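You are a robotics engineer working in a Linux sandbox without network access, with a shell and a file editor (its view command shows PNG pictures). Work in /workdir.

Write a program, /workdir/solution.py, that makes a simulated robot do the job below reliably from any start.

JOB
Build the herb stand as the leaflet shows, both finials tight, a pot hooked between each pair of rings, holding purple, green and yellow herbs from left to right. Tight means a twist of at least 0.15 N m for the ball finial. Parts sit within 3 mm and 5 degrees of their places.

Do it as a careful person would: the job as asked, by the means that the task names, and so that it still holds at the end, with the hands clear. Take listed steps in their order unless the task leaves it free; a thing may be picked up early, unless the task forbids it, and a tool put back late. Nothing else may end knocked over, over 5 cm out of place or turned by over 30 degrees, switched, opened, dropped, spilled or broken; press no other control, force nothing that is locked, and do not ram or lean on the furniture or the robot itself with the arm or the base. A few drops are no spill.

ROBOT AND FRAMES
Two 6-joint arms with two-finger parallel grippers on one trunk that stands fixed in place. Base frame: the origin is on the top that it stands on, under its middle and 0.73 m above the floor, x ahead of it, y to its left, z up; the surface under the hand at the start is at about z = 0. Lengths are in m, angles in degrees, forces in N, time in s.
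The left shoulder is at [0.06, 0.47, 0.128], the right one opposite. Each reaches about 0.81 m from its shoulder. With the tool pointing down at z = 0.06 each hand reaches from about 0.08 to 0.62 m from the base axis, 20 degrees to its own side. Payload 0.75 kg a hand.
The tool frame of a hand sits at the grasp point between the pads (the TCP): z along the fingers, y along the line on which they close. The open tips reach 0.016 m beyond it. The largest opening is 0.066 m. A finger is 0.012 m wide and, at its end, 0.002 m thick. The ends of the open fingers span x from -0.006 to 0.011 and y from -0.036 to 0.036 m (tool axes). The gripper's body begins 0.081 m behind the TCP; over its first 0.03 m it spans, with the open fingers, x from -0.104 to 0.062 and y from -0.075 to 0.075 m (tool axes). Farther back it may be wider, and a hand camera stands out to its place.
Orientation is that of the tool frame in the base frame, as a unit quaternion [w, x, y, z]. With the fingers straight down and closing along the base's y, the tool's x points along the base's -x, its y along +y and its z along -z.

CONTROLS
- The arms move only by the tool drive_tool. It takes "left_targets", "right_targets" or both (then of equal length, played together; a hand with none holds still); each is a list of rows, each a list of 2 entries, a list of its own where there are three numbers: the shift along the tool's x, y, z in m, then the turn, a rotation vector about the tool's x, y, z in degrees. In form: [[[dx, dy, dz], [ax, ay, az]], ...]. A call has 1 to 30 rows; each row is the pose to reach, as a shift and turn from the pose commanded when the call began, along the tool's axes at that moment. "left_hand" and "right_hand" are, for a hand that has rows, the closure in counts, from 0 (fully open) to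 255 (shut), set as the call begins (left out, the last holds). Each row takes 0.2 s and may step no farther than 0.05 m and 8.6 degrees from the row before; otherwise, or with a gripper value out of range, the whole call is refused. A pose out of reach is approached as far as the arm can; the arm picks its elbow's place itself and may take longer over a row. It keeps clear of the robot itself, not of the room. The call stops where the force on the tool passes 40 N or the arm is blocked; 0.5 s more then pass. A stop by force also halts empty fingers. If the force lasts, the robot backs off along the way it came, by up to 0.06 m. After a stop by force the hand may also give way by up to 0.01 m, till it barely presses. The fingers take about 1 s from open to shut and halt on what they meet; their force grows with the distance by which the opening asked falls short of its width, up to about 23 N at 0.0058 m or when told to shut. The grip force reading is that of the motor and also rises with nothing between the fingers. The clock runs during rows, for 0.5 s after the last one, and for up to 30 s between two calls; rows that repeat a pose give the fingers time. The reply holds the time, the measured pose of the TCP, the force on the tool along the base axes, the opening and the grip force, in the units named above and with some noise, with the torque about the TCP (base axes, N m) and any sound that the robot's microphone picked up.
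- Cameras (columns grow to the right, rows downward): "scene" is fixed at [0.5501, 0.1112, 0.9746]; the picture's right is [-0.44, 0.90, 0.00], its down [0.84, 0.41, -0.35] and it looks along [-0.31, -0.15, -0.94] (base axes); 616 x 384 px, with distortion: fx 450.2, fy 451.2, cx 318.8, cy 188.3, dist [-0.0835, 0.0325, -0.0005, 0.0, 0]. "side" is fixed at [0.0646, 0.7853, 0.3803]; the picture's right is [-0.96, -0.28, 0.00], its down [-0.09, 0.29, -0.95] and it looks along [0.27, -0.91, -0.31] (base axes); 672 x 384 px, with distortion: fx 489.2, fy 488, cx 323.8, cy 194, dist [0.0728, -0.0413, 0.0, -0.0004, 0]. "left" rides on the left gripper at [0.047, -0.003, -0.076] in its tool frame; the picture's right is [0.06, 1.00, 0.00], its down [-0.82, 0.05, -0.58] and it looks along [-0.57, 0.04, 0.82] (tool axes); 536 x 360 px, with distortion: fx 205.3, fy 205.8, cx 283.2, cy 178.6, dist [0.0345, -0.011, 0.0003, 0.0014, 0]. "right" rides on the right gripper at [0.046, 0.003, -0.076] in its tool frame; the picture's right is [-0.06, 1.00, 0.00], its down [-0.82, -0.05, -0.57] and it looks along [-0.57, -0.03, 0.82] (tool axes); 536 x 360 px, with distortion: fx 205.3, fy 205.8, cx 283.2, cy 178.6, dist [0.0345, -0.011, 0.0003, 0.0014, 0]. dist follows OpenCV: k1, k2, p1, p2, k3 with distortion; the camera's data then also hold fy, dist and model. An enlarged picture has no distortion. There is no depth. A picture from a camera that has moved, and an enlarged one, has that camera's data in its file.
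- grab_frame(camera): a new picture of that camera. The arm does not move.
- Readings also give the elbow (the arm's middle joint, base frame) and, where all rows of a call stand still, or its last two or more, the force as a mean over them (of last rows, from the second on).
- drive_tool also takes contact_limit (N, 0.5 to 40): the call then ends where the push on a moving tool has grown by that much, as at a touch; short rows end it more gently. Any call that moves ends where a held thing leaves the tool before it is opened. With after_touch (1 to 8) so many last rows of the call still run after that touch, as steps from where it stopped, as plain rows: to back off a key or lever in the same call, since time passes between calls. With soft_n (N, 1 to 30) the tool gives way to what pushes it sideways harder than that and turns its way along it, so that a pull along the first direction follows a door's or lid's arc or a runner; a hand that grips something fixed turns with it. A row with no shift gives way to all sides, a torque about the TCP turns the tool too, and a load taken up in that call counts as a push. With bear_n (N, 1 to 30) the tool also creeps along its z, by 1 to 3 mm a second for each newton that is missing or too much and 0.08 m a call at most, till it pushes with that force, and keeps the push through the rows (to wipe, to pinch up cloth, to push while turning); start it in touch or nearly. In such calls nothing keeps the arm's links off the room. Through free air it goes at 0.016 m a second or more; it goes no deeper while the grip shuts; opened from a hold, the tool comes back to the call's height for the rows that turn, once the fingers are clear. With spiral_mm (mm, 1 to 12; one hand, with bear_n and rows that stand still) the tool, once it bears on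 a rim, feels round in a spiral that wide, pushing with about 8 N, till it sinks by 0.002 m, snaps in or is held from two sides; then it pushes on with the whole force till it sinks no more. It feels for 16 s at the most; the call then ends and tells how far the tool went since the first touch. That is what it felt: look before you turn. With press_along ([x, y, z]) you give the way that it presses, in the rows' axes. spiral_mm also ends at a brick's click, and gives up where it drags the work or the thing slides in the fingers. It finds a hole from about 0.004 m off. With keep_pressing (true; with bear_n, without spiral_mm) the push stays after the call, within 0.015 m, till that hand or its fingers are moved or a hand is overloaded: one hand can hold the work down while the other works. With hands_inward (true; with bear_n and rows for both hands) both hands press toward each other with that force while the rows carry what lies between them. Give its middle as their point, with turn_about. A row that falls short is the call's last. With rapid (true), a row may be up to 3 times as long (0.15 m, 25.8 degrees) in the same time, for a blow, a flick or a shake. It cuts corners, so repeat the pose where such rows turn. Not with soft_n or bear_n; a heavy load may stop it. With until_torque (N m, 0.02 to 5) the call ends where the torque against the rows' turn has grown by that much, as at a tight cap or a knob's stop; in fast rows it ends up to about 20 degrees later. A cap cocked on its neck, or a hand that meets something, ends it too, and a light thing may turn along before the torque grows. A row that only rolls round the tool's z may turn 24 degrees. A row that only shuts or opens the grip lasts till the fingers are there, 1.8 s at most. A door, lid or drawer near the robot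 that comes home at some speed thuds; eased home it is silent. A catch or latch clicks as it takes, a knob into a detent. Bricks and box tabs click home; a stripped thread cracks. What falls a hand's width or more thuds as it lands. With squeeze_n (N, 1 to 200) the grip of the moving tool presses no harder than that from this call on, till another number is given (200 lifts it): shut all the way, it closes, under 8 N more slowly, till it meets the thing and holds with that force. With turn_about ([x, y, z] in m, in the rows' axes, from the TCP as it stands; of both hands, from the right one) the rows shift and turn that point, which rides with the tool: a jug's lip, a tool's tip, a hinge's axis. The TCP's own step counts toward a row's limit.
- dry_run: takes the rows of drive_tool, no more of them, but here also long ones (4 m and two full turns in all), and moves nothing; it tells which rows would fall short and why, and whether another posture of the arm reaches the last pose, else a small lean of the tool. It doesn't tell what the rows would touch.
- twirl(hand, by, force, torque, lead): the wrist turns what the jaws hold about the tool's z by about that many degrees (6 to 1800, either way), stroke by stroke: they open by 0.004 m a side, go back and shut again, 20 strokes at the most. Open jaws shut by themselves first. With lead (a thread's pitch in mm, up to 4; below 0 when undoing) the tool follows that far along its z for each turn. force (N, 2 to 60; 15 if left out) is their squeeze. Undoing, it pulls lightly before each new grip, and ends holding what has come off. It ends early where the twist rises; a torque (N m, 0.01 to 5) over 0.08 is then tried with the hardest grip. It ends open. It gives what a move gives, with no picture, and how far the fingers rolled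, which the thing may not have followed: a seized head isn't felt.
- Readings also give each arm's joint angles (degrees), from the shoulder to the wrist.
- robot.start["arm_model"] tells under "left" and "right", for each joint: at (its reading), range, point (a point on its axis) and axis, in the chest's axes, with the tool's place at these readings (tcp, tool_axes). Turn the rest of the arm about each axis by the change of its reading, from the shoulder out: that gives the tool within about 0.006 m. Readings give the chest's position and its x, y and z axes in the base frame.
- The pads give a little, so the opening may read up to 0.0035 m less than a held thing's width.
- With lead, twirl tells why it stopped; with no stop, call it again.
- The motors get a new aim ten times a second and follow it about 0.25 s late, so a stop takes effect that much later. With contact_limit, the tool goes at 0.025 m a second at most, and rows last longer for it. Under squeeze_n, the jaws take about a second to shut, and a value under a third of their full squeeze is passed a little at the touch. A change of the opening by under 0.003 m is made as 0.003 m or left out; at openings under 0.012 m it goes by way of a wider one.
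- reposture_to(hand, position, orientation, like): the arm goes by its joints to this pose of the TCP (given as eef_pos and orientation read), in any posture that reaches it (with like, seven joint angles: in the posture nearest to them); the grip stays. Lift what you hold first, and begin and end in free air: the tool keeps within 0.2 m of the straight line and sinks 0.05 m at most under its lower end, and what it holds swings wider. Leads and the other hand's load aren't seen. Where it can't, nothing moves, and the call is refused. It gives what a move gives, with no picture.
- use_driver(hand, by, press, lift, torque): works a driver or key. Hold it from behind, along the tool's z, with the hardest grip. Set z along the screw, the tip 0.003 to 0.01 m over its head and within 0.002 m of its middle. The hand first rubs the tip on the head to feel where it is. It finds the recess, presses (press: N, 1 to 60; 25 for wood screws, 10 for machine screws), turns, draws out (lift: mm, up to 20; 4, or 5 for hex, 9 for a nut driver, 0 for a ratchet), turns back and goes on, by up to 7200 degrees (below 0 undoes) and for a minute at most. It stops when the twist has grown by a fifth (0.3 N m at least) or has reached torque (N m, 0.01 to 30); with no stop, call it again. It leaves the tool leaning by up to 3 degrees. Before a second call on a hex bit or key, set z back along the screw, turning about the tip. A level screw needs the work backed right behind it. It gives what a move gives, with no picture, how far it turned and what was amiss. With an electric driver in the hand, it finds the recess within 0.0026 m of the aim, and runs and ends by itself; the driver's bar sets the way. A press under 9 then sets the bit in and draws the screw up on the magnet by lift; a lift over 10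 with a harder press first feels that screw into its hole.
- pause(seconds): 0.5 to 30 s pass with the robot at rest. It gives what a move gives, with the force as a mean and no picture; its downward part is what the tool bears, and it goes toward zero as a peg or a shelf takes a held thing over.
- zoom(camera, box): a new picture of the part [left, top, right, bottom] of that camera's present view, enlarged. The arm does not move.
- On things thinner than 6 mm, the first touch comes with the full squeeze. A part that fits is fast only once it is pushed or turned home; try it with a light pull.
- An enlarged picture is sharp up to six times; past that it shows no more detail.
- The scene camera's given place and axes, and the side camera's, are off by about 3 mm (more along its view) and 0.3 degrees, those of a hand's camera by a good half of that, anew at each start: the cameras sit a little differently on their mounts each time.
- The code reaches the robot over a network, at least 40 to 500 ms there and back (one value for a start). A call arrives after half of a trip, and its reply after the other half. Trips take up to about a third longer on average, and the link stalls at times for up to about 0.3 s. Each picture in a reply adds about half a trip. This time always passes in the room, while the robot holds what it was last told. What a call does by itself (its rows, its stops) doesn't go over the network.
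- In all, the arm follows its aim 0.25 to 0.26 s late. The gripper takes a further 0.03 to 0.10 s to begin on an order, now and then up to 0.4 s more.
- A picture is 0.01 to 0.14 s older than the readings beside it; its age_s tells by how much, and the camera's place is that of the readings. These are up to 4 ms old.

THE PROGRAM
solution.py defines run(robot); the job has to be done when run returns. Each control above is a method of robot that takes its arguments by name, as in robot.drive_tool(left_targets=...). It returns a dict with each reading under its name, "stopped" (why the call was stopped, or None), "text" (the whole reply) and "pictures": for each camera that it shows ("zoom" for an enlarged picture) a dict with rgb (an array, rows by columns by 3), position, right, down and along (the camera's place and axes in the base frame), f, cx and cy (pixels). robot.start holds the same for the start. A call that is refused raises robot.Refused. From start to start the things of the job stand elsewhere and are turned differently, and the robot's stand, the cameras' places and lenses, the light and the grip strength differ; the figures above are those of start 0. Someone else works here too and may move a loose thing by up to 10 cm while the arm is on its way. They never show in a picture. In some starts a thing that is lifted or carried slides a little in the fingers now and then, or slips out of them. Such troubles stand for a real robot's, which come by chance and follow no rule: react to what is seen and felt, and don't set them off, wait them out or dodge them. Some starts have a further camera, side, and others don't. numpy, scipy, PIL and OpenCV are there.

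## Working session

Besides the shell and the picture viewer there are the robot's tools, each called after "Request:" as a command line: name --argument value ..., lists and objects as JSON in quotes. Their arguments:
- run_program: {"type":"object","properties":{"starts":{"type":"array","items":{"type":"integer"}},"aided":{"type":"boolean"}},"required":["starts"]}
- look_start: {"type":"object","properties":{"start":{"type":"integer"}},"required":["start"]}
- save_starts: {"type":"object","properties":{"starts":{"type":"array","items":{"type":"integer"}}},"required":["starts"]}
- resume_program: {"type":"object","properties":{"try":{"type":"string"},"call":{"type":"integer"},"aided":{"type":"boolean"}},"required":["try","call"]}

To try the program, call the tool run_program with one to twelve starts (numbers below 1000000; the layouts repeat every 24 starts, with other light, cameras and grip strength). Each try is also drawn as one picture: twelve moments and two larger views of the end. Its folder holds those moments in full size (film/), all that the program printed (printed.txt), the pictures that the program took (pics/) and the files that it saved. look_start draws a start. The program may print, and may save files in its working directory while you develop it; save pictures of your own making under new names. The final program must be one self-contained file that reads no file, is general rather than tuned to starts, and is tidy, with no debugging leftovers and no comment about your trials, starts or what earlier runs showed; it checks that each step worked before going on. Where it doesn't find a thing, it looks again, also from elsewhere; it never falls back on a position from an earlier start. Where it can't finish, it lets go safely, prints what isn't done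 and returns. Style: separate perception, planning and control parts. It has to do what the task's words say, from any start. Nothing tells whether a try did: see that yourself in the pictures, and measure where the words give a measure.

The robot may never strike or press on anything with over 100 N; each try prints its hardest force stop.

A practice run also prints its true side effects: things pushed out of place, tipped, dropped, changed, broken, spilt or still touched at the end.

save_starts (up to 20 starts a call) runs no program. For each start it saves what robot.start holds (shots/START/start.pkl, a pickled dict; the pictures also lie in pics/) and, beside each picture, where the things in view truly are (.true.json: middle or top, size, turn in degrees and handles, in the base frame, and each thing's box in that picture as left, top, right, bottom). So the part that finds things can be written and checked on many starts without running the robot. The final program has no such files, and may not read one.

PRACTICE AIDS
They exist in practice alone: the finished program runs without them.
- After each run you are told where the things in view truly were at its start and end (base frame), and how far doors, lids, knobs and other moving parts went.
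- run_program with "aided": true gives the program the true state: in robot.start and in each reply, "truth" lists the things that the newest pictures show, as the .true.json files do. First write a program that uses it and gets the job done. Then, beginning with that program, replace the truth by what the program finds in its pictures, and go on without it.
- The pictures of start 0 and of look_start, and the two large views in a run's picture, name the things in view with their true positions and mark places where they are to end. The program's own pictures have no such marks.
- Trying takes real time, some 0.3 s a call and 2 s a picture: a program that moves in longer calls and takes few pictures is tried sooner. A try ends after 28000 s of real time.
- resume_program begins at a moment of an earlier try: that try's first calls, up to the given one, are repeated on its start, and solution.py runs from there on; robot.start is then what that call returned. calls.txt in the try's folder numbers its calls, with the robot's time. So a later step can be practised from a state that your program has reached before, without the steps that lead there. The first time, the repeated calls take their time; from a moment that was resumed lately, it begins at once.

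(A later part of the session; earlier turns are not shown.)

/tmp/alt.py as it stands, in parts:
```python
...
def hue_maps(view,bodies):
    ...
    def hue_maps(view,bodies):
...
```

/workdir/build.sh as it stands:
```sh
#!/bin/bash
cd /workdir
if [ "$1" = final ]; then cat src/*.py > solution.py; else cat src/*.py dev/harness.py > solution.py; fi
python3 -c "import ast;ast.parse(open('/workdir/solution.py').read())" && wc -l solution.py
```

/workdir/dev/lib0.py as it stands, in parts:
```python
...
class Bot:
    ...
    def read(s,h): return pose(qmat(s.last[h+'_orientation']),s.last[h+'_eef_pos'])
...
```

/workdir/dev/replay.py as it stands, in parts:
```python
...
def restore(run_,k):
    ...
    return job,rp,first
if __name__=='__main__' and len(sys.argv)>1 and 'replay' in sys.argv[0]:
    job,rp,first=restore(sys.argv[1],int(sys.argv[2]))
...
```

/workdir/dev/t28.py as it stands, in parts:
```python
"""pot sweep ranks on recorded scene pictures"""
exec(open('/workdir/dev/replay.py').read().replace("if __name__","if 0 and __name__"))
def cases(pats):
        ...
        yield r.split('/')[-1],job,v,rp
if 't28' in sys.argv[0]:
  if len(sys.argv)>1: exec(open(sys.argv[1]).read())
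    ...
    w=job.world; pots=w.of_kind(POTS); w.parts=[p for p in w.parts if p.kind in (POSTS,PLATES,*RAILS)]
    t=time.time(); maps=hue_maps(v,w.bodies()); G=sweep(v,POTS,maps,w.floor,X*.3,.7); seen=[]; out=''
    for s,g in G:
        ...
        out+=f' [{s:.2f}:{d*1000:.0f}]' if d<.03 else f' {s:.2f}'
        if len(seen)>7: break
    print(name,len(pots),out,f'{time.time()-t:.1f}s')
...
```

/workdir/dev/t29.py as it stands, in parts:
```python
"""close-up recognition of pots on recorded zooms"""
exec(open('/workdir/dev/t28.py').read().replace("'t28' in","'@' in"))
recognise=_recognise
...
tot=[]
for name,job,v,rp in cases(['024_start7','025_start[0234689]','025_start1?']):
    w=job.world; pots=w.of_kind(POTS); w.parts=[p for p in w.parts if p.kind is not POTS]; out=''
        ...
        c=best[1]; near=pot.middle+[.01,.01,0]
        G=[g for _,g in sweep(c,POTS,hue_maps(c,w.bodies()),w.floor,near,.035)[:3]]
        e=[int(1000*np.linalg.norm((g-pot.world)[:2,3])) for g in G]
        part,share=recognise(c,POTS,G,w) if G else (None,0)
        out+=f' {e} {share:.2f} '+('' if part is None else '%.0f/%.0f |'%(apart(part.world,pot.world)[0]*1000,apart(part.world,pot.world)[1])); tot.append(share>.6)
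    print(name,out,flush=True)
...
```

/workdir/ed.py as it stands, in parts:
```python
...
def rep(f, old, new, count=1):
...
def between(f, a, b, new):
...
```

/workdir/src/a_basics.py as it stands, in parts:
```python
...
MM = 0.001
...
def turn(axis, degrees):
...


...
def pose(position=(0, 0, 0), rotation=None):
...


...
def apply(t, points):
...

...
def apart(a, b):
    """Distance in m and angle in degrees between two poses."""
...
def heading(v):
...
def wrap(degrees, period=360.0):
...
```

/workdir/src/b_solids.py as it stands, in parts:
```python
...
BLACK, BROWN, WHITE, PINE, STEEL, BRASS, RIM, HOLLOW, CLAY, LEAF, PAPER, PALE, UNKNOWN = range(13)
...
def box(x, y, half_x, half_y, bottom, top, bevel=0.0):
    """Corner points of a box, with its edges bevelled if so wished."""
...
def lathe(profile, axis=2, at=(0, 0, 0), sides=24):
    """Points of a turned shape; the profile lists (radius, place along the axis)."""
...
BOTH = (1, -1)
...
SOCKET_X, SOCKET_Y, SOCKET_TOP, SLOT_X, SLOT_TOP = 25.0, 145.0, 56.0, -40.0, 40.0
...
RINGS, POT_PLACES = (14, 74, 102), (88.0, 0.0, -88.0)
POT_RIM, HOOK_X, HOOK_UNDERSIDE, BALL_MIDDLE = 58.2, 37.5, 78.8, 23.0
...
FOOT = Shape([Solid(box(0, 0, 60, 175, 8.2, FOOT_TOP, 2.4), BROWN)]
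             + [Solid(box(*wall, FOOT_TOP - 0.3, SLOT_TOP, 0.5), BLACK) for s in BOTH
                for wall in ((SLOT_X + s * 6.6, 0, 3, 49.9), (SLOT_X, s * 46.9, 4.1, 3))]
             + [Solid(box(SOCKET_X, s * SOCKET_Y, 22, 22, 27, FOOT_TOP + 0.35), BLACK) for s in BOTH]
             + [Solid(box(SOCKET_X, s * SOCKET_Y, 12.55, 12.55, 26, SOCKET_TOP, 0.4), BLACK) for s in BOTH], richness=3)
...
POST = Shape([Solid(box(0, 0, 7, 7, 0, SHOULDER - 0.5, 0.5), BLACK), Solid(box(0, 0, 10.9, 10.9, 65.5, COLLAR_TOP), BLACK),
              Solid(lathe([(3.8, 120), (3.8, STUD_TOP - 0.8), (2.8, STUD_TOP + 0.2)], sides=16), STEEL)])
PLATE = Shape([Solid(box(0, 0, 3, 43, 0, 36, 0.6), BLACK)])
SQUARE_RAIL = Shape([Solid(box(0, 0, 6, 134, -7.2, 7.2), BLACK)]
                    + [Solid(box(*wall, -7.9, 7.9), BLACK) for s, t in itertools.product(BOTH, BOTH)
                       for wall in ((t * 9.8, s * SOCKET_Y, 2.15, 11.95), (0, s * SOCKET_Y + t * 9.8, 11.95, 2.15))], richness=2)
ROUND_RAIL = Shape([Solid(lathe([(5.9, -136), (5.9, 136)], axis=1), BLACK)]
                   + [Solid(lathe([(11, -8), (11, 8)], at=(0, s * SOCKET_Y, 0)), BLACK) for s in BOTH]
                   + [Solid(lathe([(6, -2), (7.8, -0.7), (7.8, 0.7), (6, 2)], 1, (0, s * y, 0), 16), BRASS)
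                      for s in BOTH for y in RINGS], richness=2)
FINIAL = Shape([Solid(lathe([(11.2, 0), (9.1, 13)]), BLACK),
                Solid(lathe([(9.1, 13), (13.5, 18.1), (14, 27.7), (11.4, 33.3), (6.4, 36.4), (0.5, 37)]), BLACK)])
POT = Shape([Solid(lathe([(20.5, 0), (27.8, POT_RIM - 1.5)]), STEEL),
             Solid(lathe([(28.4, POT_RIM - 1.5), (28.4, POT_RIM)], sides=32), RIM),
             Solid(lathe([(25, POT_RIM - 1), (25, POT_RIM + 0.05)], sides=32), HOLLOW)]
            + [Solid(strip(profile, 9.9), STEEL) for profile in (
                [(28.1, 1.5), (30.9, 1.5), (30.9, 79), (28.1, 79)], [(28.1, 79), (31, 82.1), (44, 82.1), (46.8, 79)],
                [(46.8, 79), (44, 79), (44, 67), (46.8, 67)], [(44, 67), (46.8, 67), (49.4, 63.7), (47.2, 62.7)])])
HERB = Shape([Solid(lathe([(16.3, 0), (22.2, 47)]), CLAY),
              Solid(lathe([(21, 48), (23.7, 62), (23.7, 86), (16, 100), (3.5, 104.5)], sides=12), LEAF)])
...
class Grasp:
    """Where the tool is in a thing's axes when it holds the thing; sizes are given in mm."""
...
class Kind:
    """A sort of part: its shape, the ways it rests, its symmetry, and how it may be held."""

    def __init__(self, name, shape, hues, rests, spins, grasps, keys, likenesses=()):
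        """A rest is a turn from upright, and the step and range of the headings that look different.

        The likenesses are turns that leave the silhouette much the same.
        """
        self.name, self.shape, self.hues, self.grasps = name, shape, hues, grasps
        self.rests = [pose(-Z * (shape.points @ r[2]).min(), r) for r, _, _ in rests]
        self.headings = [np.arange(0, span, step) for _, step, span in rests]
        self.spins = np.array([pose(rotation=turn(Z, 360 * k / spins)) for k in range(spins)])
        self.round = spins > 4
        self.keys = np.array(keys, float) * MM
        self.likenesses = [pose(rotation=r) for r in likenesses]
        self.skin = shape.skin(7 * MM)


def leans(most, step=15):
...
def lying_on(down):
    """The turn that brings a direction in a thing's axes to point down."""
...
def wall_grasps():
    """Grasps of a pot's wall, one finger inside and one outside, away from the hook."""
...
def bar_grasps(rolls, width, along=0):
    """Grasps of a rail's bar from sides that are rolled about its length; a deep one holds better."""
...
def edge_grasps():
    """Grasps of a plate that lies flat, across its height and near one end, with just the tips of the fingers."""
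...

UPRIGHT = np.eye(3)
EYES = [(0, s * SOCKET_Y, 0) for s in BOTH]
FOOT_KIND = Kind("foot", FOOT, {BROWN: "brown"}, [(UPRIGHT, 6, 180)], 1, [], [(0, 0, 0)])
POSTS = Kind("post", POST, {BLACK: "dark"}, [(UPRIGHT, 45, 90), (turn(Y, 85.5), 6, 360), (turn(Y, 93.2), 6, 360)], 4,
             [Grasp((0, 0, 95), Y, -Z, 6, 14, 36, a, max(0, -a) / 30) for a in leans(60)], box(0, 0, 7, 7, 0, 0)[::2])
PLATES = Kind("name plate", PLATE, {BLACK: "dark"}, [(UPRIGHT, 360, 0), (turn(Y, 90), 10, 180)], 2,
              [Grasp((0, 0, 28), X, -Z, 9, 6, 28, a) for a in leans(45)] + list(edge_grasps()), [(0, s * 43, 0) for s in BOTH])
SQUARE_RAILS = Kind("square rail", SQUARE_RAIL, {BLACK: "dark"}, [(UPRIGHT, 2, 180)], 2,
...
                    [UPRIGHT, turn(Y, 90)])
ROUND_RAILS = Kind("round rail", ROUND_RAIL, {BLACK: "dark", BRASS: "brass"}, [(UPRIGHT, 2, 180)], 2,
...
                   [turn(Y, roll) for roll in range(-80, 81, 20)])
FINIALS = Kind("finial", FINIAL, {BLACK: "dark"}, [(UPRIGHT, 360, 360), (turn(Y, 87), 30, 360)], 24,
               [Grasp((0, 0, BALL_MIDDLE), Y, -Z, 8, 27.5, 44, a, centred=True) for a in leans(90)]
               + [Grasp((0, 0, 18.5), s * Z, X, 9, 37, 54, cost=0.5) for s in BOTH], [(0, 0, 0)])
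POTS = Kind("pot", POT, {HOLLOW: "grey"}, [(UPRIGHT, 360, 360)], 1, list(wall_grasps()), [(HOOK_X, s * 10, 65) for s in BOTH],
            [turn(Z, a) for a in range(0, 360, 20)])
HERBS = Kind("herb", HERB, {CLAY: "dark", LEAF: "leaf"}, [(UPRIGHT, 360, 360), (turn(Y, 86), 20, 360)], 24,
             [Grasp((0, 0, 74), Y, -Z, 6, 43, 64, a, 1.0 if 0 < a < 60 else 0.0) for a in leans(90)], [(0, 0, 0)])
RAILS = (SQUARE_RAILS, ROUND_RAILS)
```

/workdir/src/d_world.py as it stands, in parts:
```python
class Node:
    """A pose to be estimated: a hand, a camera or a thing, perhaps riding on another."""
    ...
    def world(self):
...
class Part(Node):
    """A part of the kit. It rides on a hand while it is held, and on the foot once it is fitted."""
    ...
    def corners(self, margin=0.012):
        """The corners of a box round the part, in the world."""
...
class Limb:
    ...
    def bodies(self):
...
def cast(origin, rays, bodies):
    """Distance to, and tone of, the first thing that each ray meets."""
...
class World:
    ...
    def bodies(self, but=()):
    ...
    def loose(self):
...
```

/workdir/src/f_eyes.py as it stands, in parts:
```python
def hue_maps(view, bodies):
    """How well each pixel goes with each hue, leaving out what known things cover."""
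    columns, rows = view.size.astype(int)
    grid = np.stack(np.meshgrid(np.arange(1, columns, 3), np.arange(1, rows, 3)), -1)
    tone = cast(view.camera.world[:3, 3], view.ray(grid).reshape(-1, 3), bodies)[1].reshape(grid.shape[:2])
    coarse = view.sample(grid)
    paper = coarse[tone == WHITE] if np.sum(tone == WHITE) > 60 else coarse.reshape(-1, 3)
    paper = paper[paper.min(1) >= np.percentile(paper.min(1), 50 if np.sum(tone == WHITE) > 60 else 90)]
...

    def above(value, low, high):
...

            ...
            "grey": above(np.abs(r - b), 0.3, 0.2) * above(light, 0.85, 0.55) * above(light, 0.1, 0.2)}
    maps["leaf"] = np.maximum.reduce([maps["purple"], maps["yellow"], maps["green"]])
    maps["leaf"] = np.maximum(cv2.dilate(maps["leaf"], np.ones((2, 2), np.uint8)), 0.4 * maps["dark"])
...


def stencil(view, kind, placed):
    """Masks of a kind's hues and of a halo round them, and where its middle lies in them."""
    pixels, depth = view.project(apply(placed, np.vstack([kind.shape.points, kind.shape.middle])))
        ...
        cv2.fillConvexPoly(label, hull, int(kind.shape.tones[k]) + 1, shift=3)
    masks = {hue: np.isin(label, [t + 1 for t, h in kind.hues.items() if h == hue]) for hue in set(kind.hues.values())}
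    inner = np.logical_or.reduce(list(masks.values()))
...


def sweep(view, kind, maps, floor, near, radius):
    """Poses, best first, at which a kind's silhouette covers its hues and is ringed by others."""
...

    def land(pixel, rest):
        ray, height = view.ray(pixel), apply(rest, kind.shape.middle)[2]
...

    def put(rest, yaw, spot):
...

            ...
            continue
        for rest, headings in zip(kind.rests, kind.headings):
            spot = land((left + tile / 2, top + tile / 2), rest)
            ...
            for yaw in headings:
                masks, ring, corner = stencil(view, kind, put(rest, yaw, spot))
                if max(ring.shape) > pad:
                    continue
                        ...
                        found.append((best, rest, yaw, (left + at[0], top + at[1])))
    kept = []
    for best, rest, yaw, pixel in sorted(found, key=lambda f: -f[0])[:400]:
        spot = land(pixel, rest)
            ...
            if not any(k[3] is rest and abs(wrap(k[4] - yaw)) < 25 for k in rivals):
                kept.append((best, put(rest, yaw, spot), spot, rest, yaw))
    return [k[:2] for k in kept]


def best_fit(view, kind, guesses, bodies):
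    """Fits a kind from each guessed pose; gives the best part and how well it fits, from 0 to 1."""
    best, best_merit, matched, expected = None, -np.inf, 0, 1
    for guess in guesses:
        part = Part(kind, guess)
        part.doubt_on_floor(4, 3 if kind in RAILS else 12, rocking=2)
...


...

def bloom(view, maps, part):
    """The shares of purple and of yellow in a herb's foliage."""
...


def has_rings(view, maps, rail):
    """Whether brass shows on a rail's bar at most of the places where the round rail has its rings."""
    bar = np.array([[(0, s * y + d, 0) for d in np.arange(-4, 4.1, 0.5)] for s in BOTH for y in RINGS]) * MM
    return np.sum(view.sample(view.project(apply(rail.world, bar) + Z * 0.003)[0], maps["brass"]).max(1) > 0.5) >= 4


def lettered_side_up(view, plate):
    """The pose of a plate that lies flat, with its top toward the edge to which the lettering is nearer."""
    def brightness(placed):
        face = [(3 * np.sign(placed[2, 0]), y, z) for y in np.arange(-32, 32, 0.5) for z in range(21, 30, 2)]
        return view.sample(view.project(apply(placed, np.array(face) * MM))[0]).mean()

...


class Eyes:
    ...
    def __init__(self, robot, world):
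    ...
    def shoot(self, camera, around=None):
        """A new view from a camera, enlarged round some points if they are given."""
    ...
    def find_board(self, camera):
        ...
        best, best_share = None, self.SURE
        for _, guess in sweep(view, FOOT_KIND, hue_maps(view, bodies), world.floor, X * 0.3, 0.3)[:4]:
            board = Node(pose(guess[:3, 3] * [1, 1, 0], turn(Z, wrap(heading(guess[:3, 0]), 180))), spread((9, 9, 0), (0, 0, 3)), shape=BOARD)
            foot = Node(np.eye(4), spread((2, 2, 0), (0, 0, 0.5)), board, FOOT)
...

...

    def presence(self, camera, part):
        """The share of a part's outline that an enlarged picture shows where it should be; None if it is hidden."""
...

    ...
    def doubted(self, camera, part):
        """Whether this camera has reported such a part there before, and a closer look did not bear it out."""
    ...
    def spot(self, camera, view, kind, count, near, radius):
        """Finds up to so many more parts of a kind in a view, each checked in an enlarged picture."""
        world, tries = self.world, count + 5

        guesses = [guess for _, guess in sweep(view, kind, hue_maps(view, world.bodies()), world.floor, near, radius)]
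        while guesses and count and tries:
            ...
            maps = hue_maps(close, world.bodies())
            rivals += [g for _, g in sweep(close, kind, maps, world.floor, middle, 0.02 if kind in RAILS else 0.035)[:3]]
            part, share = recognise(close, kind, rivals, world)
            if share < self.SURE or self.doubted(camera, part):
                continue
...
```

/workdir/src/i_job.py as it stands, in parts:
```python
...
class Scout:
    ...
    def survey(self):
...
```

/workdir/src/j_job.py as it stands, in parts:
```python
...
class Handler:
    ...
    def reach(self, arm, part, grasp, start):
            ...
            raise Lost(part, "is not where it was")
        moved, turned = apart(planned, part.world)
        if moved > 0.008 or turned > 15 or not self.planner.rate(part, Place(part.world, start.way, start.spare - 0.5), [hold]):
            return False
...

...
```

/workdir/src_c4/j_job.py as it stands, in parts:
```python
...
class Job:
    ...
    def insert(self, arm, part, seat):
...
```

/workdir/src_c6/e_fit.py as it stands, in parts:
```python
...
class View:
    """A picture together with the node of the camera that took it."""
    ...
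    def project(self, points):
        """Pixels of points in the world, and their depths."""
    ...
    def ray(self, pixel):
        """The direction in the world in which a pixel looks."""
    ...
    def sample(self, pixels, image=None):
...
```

```bash
cd /workdir && cat > /tmp/e5.py <<'E'
import sys; sys.path.insert(0,'/workdir')
from ed import *
between('b','    def __init__(self, name, shape, hues, rests','        self.rests = [','''    def __init__(self, name, shape, rests, looks, spins, grasps, keys, likenesses=()):
        """A rest is a turn from upright, and the step and range of the headings that look different.

        A look gives the hues by which the part is searched for, and the rests to which they apply.
        The likenesses are turns that leave the silhouette much the same.
        """
        self.name, self.shape, self.looks, self.grasps = name, shape, looks, grasps
''')
between('b','UPRIGHT = np.eye(3)','RAILS = (SQUARE','''UPRIGHT = np.eye(3)
EYES = [(0, s * SOCKET_Y, 0) for s in BOTH]
DARK, SHINY = {BLACK: "dark"}, {STEEL: "shiny", RIM: "shiny", HOLLOW: "shiny"}
FOOT_KIND = Kind("foot", FOOT, [(UPRIGHT, 6, 180)], [({BROWN: "brown"}, [0])], 1, [], [(0, 0, 0)])
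POSTS = Kind("post", POST, [(UPRIGHT, 45, 90), (turn(Y, 85.5), 6, 360), (turn(Y, 93.2), 6, 360)], [(DARK, [0, 1, 2])], 4,
             [Grasp((0, 0, 95), Y, -Z, 6, 14, 36, a, max(0, -a) / 30) for a in leans(60)], box(0, 0, 7, 7, 0, 0)[::2])
PLATES = Kind("name plate", PLATE, [(UPRIGHT, 10, 180), (turn(Y, 90), 10, 180)], [(DARK, [1])], 2,
              [Grasp((0, 0, 28), X, -Z, 9, 6, 28, a) for a in leans(45)] + list(edge_grasps()), [(0, s * 43, 0) for s in BOTH])
SQUARE_RAILS = Kind("square rail", SQUARE_RAIL, [(UPRIGHT, 2, 180)], [(DARK, [0])], 2,
                    [*bar_grasps([0], 12), *(g for s in BOTH for g in bar_grasps((90, -90), 16, s * 28))], EYES,
                    [UPRIGHT, turn(Y, 90)])
ROUND_RAILS = Kind("round rail", ROUND_RAIL, [(UPRIGHT, 2, 180)], [({BLACK: "dark", BRASS: "brass"}, [0])], 2,
                   [*bar_grasps(leans(24, 12), 12), *(g for s in BOTH for g in bar_grasps((60, 85, -60, -85), 12, s * 28))], EYES,
                   [turn(Y, roll) for roll in range(-80, 81, 20)])
FINIALS = Kind("finial", FINIAL, [(UPRIGHT, 360, 360), (turn(Y, 87), 30, 360)], [(DARK, [0, 1])], 24,
               [Grasp((0, 0, BALL_MIDDLE), Y, -Z, 8, 27.5, 44, a, centred=True) for a in leans(90)]
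               + [Grasp((0, 0, 18.5), s * Z, X, 9, 37, 54, cost=0.5) for s in BOTH], [(0, 0, 0)])
POTS = Kind("pot", POT, [(UPRIGHT, 360, 360)] + [(lying_on(down), 30, 360) for down in ((36, 92, -14), (36, -92, -14), (96, 0, -28))],
            [({HOLLOW: "grey"}, [0]), (SHINY, [0]), (SHINY, [1, 2, 3])], 1,
            list(wall_grasps()), [(HOOK_X, s * 10, 65) for s in BOTH], [turn(Z, a) for a in range(0, 360, 20)])
HERBS = Kind("herb", HERB, [(UPRIGHT, 360, 360), (turn(Y, 86), 20, 360)], [({CLAY: "dark", LEAF: "leaf"}, [0, 1])], 24,
             [Grasp((0, 0, 74), Y, -Z, 6, 43, 64, a, 1.0 if 0 < a < 60 else 0.0) for a in leans(90)], [(0, 0, 0)])
''')
rep('f','''    tone = cast(view.camera.world[:3, 3], view.ray(grid).reshape(-1, 3), bodies)[1].reshape(grid.shape[:2])
    coarse = view.sample(grid)
''','''    depth, tone = cast(view.camera.world[:3, 3], view.ray(grid).reshape(-1, 3), bodies)
    tone, coarse = tone.reshape(grid.shape[:2]), view.sample(grid)
''')
rep('f','''    maps["leaf"] = np.maximum.reduce(''','''    grain = 2 * int(np.clip(0.004 * view.f[0] / np.median(np.minimum(depth, np.percentile(depth, 30, method="lower"))) + 0.5, 1, 20)) + 1
    uneven = cv2.morphologyEx(g, cv2.MORPH_GRADIENT, cv2.getStructuringElement(cv2.MORPH_ELLIPSE, (grain, grain)))
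    maps["shiny"] = above(np.abs(r - b), 0.3, 0.2) * above(light, 0.22, 0.4) * above(uneven, 0.08, 0.2)
    maps["leaf"] = np.maximum.reduce(''')
rep('f','np.median(np.minimum(depth, np.percentile(depth, 30, method="lower")))','np.median(np.append(depth[np.isfinite(depth)], 1))')
rep('f','''def stencil(view, kind, placed):
    """Masks of a kind's hues and''','''def stencil(view, kind, hues, placed):
    """Masks of a kind's hues and''')
rep('f','''[t + 1 for t, h in kind.hues.items() if h == hue]) for hue in set(kind.hues.values())}''','''[t + 1 for t, h in hues.items() if h == hue]) for hue in set(hues.values())}''')
between('f','def sweep(','    def land(','''def sweep(view, kind, look, maps, floor, near, radius):
    """Poses, best first, at which a kind's silhouette covers its hues and is ringed by others; those at one spot share a rank."""
    eye, found, (hues, rests) = view.camera.world[:3, 3], [], look
    tile, pad = int(min(view.f[0] * 0.16, view.size[0] / 2)), int(view.size.max())
    maps = {hue: np.pad(maps[hue], (pad, pad + tile)) for hue in set(hues.values())}
    any_hue = np.maximum.reduce(list(maps.values()))

''')
rep('f','for rest, headings in zip(kind.rests, kind.headings):','for rest, headings in ((kind.rests[k], kind.headings[k]) for k in rests):')
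rep('f','stencil(view, kind, put(','stencil(view, kind, hues, put(')
rep('f','if max(ring.shape) > pad:','if max(ring.shape) > pad or not ring.any():')
rep('f','''    kept = []
    for best, rest, yaw, pixel in sorted(found, key=lambda f: -f[0])[:400]:''','''    kept, ranks = [], itertools.count()
    for _, rest, yaw, pixel in sorted(found, key=lambda f: -f[0])[:600]:''')
rep('f','''kept.append((best, put(rest, yaw, spot), spot, rest, yaw))
    return [k[:2] for k in kept]
''','''kept.append((rivals[0][0] if rivals else next(ranks), put(rest, yaw, spot), spot, rest, yaw))
    return [k[:2] for k in kept]


def guess(view, kind, maps, floor, near, radius, most=None):
    """Likely poses of a kind, taken in turn from each of its looks."""
    ranked = [entry for look in kind.looks for entry in sweep(view, kind, look, maps, floor, near, radius)[:most]]
    return [placed for _, placed in sorted(ranked, key=lambda entry: entry[0])]
''')
rep('f','''    for guess in guesses:
        part = Part(kind, guess)''','''    for placed in guesses:
        part = Part(kind, placed)''')
rep('f','''        for _, guess in sweep(view, FOOT_KIND, hue_maps(view, bodies), world.floor, X * 0.3, 0.3)[:4]:
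            board = Node(pose(guess[:3, 3] * [1, 1, 0], turn(Z, wrap(heading(guess[:3, 0]), 180))),''','''        for placed in guess(view, FOOT_KIND, hue_maps(view, bodies), world.floor, X * 0.3, 0.3, 4):
            board = Node(pose(placed[:3, 3] * [1, 1, 0], turn(Z, wrap(heading(placed[:3, 0]), 180))),''')
rep('f','guesses = [guess for _, guess in sweep(view, kind, hue_maps(view, world.bodies()), world.floor, near, radius)]','guesses = guess(view, kind, hue_maps(view, world.bodies()), world.floor, near, radius)')
rep('f','rivals += [g for _, g in sweep(close, kind, maps, world.floor, middle, 0.02 if kind in RAILS else 0.035)[:3]]','rivals += guess(close, kind, maps, world.floor, middle, 0.02 if kind in RAILS else 0.035, 3)')
rep('f','world, tries = self.world, count + 5','world, tries = self.world, count + 4 + len(kind.looks)')
between('f','    bar = np.array([[(0, s * y + d, 0)','\n\n\ndef lettered','''    bands = np.array([lathe([(4.5, d) for d in np.arange(-4, 4.1, 0.5)], 1, (0, s * y, 0), 8) for s in BOTH for y in RINGS]) * MM
    brass = view.sample(view.project(apply(rail.world, bands))[0], maps["brass"])
    return np.sum(np.percentile(brass, 95, axis=1) > 0.5) >= 4''')
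rep('f','''    def presence(self''','''    def reconsider(self, camera, part):
        """Compares a part, in an enlarged picture, with the poses that look like its own, and takes the best."""
        view = self.shoot(camera, part.corners(0.03))
        best, _ = best_fit(view, part.kind, [part.world @ likeness for likeness in part.kind.likenesses], self.world.bodies([part]))
        if best is not None and apart(best.world, part.world)[1] > 10:
            part.put(best.world)

    def presence(self''')
rep('j','''        moved, turned = apart(planned, part.world)
''','''        if kind is POTS and self.eyes.agreement < 0.85:
            self.eyes.reconsider(arm.name, part)
        moved, turned = apart(planned, part.world)
''')
rep('j','moved > 0.008 or turned > 15 or','moved > 0.008 or turned > 10 or')
rep('/workdir/dev/t28.py','''G=sweep(v,POTS,maps,w.floor,X*.3,.7)''','''G=[(0,g) for g in guess(v,POTS,maps,w.floor,X*.3,.7)]''')
rep('/workdir/dev/t28.py','''out+=f' [{s:.2f}:{d*1000:.0f}]' if d<.03 else f' {s:.2f}\'''','''out+=f' [{d*1000:.0f}]' if d<.035 else ' x\'''')
rep('/workdir/dev/t28.py','len(seen)>7','len(seen)>9')
rep('/workdir/dev/t29.py','''G=[g for _,g in sweep(c,POTS,hue_maps(c,w.bodies()),w.floor,near,.035)[:3]]''','''G=guess(c,POTS,hue_maps(c,w.bodies()),w.floor,near,.035,3)''')
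rep('/workdir/dev/t29.py','''out+=f' {e} {share''','''out+=f' {share''')
E
python3 /tmp/e5.py; export OMP_NUM_THREADS=1; (python3 dev/t28.py > /tmp/o1 2>&1 & time python3 dev/t29.py old > /tmp/o2 2>&1; wait); cat /tmp/o1 /tmp/o2
```

```text
024_start0 3  [3] [21] [5] [33] [31] x x [7] [29] x 0.6s
024_start7 3  [17] [3] [25] [35] x [5] [27] [31] x x 0.6s
025_start0 3  [3] [21] [5] [33] [31] x x [7] [31] x 0.6s
025_start10 3  [4] [1] x [24] [32] x x [33] [11] x 0.5s
025_start11 3  [5] [3] [24] [3] x x x x x x 0.4s
025_start2 3  [11] [26] [19] x x x [9] [19] [27] x 0.5s
025_start3 3  x [9] [7] [31] x x x [27] [31] x 0.3s
025_start4 3  x [5] [14] [22] [22] x [20] [22] [30] x 0.3s
025_start6 3  x [4] [25] [17] [23] x [7] [23] x x 0.5s
025_start8 3  [12] [3] [27] [23] [5] [32] x x x x 0.3s
025_start9 3  [15] [15] [31] [34] [4] [32] [28] [29] x [9] 0.7s
026_start11 3  x [3] [24] [5] [9] [19] x x x x 0.4s
026_start4 3  x [5] [7] [23] x [2] [23] [30] x x 0.3s
024_start7  0.82 0/0 | 0.86 0/0 | 0.88 1/0 |
025_start0  0.78 0/0 | 0.81 0/0 | 0.89 2/2 |
025_start10  0.94 0/0 | 0.83 0/0 | 0.91 0/0 |
025_start11  0.90 0/0 | 0.96 0/0 | 0.89 0/0 |
025_start2  0.93 1/1 | 0.91 0/0 | 1.00 1/1 |
025_start3  0.93 0/0 | 0.91 0/0 | 0.99 2/37 |
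025_start4  0.84 0/0 | 0.91 0/0 | 0.98 4/4 |
025_start6  0.95 0/0 | 0.95 0/0 | 0.92 1/1 |
025_start8  0.88 1/1 | 0.88 0/0 | 0.91 3/0 |
025_start9  0.85 0/0 | 0.94 1/0 | 0.88 1/1 |
old 1.0
real	0m51.309s
user	0m58.132s
sys	0m1.585s
```

```bash
cd /workdir && echo '{}' > dev/conf.json && ./build.sh && cat > /tmp/r.py <<'E'
exec(open('/workdir/dev/replay.py').read().replace("if __name__","if 0 and __name__"))
job,rp,first=restore('runs/026_start11',0)
try: job.scout.survey()
except AssertionError as e: print(e)
print([p.name for p in job.world.parts])
E
python3 /tmp/r.py 2>&1 | tail -22 | cut -c1-110
```

```text
2552 solution.py
   [19] recognise round rail 0.69 [164.  37.  24.] tilt 87 head -1
   [20] recognise round rail 0.96 [106.  33.  24.] tilt 12 head 180
   [21] recognise square rail 0.99 [164.  33.  24.] tilt 1 head 180
   [22] recognise pot 0.00 
   [23] recognise pot 0.00 
   [24] recognise pot 0.00 
   [25] recognise pot 0.00 
   [26] recognise pot 0.00 
   [27] recognise pot 0.94 [326. 354.  49.] tilt 0 head -1
   [28] recognise pot 0.30 [348. 355.  41.] tilt 73 head 123
   [29] recognise pot 0.00 
   [30] recognise pot 0.77 [ 117. -264.   44.] tilt 82 head 167
   [31] recognise pot 0.00 
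   [32] recognise herb 0.97 [ 254. -416.   23.] tilt 86 head -80
   [33] recognise herb 0.93 [ 289. -295.   31.] tilt 86 head 100
   [34] recognise herb 0.00 
   [35] recognise herb 0.00 
   [36] recognise herb 0.00 
   [37] recognise herb 0.00 
   [38] recognise herb 0.29 [203. 392.  31.] tilt 86 head 60
replay diverged at 39: grab_frame vs zoom
['post', 'name plate', 'post', 'round rail', 'square rail', 'pot', 'pot', 'herb', 'herb']
```

```bash
cd /workdir && cat > dev/t30.py <<'E'
"""hue coverage of true parts in recorded zooms"""
exec(open('/workdir/dev/t28.py').read().replace("'t28' in","'@' in"))
from collections import defaultdict
R=defaultdict(list)
for name,job,v,rp in cases(['024_start7','025_start[0234689]','025_start1?']):
    w=job.world
    for part in w.loose():
        best=None
        for n,nm,kw,r in rp.all.values():
            if rp.n<n<rp.n+22 and nm=='zoom' and kw['camera']=='scene':
                p=r['pictures']['zoom']; c=View(dict(p,rgb=np.zeros((384,616,3))),v.camera); d=np.linalg.norm(c.project(part.middle)[0]-c.centre)
                c=View(dict(p,rgb=cv2.imdecode(p['rgb'],1)),v.camera); d=np.linalg.norm(c.project(part.middle)[0]-c.size/2)
                if best is None or d<best[0]: best=(d,c)
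        if best[0]>60 or part.kind in (POSTS,PLATES): continue
        c=best[1]; maps=hue_maps(c,w.bodies([part])); px=c.project(apply(part.world,part.kind.skin))[0]
        ch=np.clip(np.maximum.reduce([maps['purple'],maps['green'],maps['yellow']]),0,1)
        R[part.kind.name].append([c.sample(px,m).mean() for m in (maps['dark'],np.maximum(maps['grey'],maps['shiny']),ch)])
for k,a in R.items(): a=np.array(a); print(k,len(a),'dark/steel/leaf min',a.min(0),'max',a.max(0))
E
OMP_NUM_THREADS=1 python3 dev/t30.py
```

```text
round rail 10 dark/steel/leaf min [0.78 0.51 0.  ] max [0.9  0.73 0.01]
square rail 10 dark/steel/leaf min [0.82 0.73 0.  ] max [0.97 0.96 0.  ]
pot 30 dark/steel/leaf min [0.25 0.85 0.  ] max [0.43 0.98 0.  ]
herb 30 dark/steel/leaf min [0.58 0.   0.15] max [0.93 0.33 0.63]
finial 20 dark/steel/leaf min [0.79 0.57 0.  ] max [0.93 0.84 0.  ]
```

```bash
cd /workdir && cat > /tmp/e6.py <<'E'
import sys; sys.path.insert(0,'/workdir')
from ed import *
rep('f','def bloom(','''def has_hues(view, maps, part):
    """Whether most of a part's silhouette shows the hues of its kind."""
    pixels = view.project(apply(part.world, part.kind.skin))[0]
    return np.max([view.sample(pixels, maps[hue]) for hues, _ in part.kind.looks for hue in hues.values()], axis=0).mean() > 0.55


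def bloom(''')
rep('f','if share < self.SURE or self.doubted(camera, part):','if share < self.SURE or not has_hues(close, maps, part) or self.doubted(camera, part):')
E
python3 /tmp/e6.py; ./build.sh; python3 /tmp/r.py 2>&1 | tail -2 | cut -c1-110
```

```text
2558 solution.py
replay diverged at 39: grab_frame vs zoom
['post', 'name plate', 'post', 'round rail', 'square rail', 'pot', 'herb', 'herb', 'herb']
```

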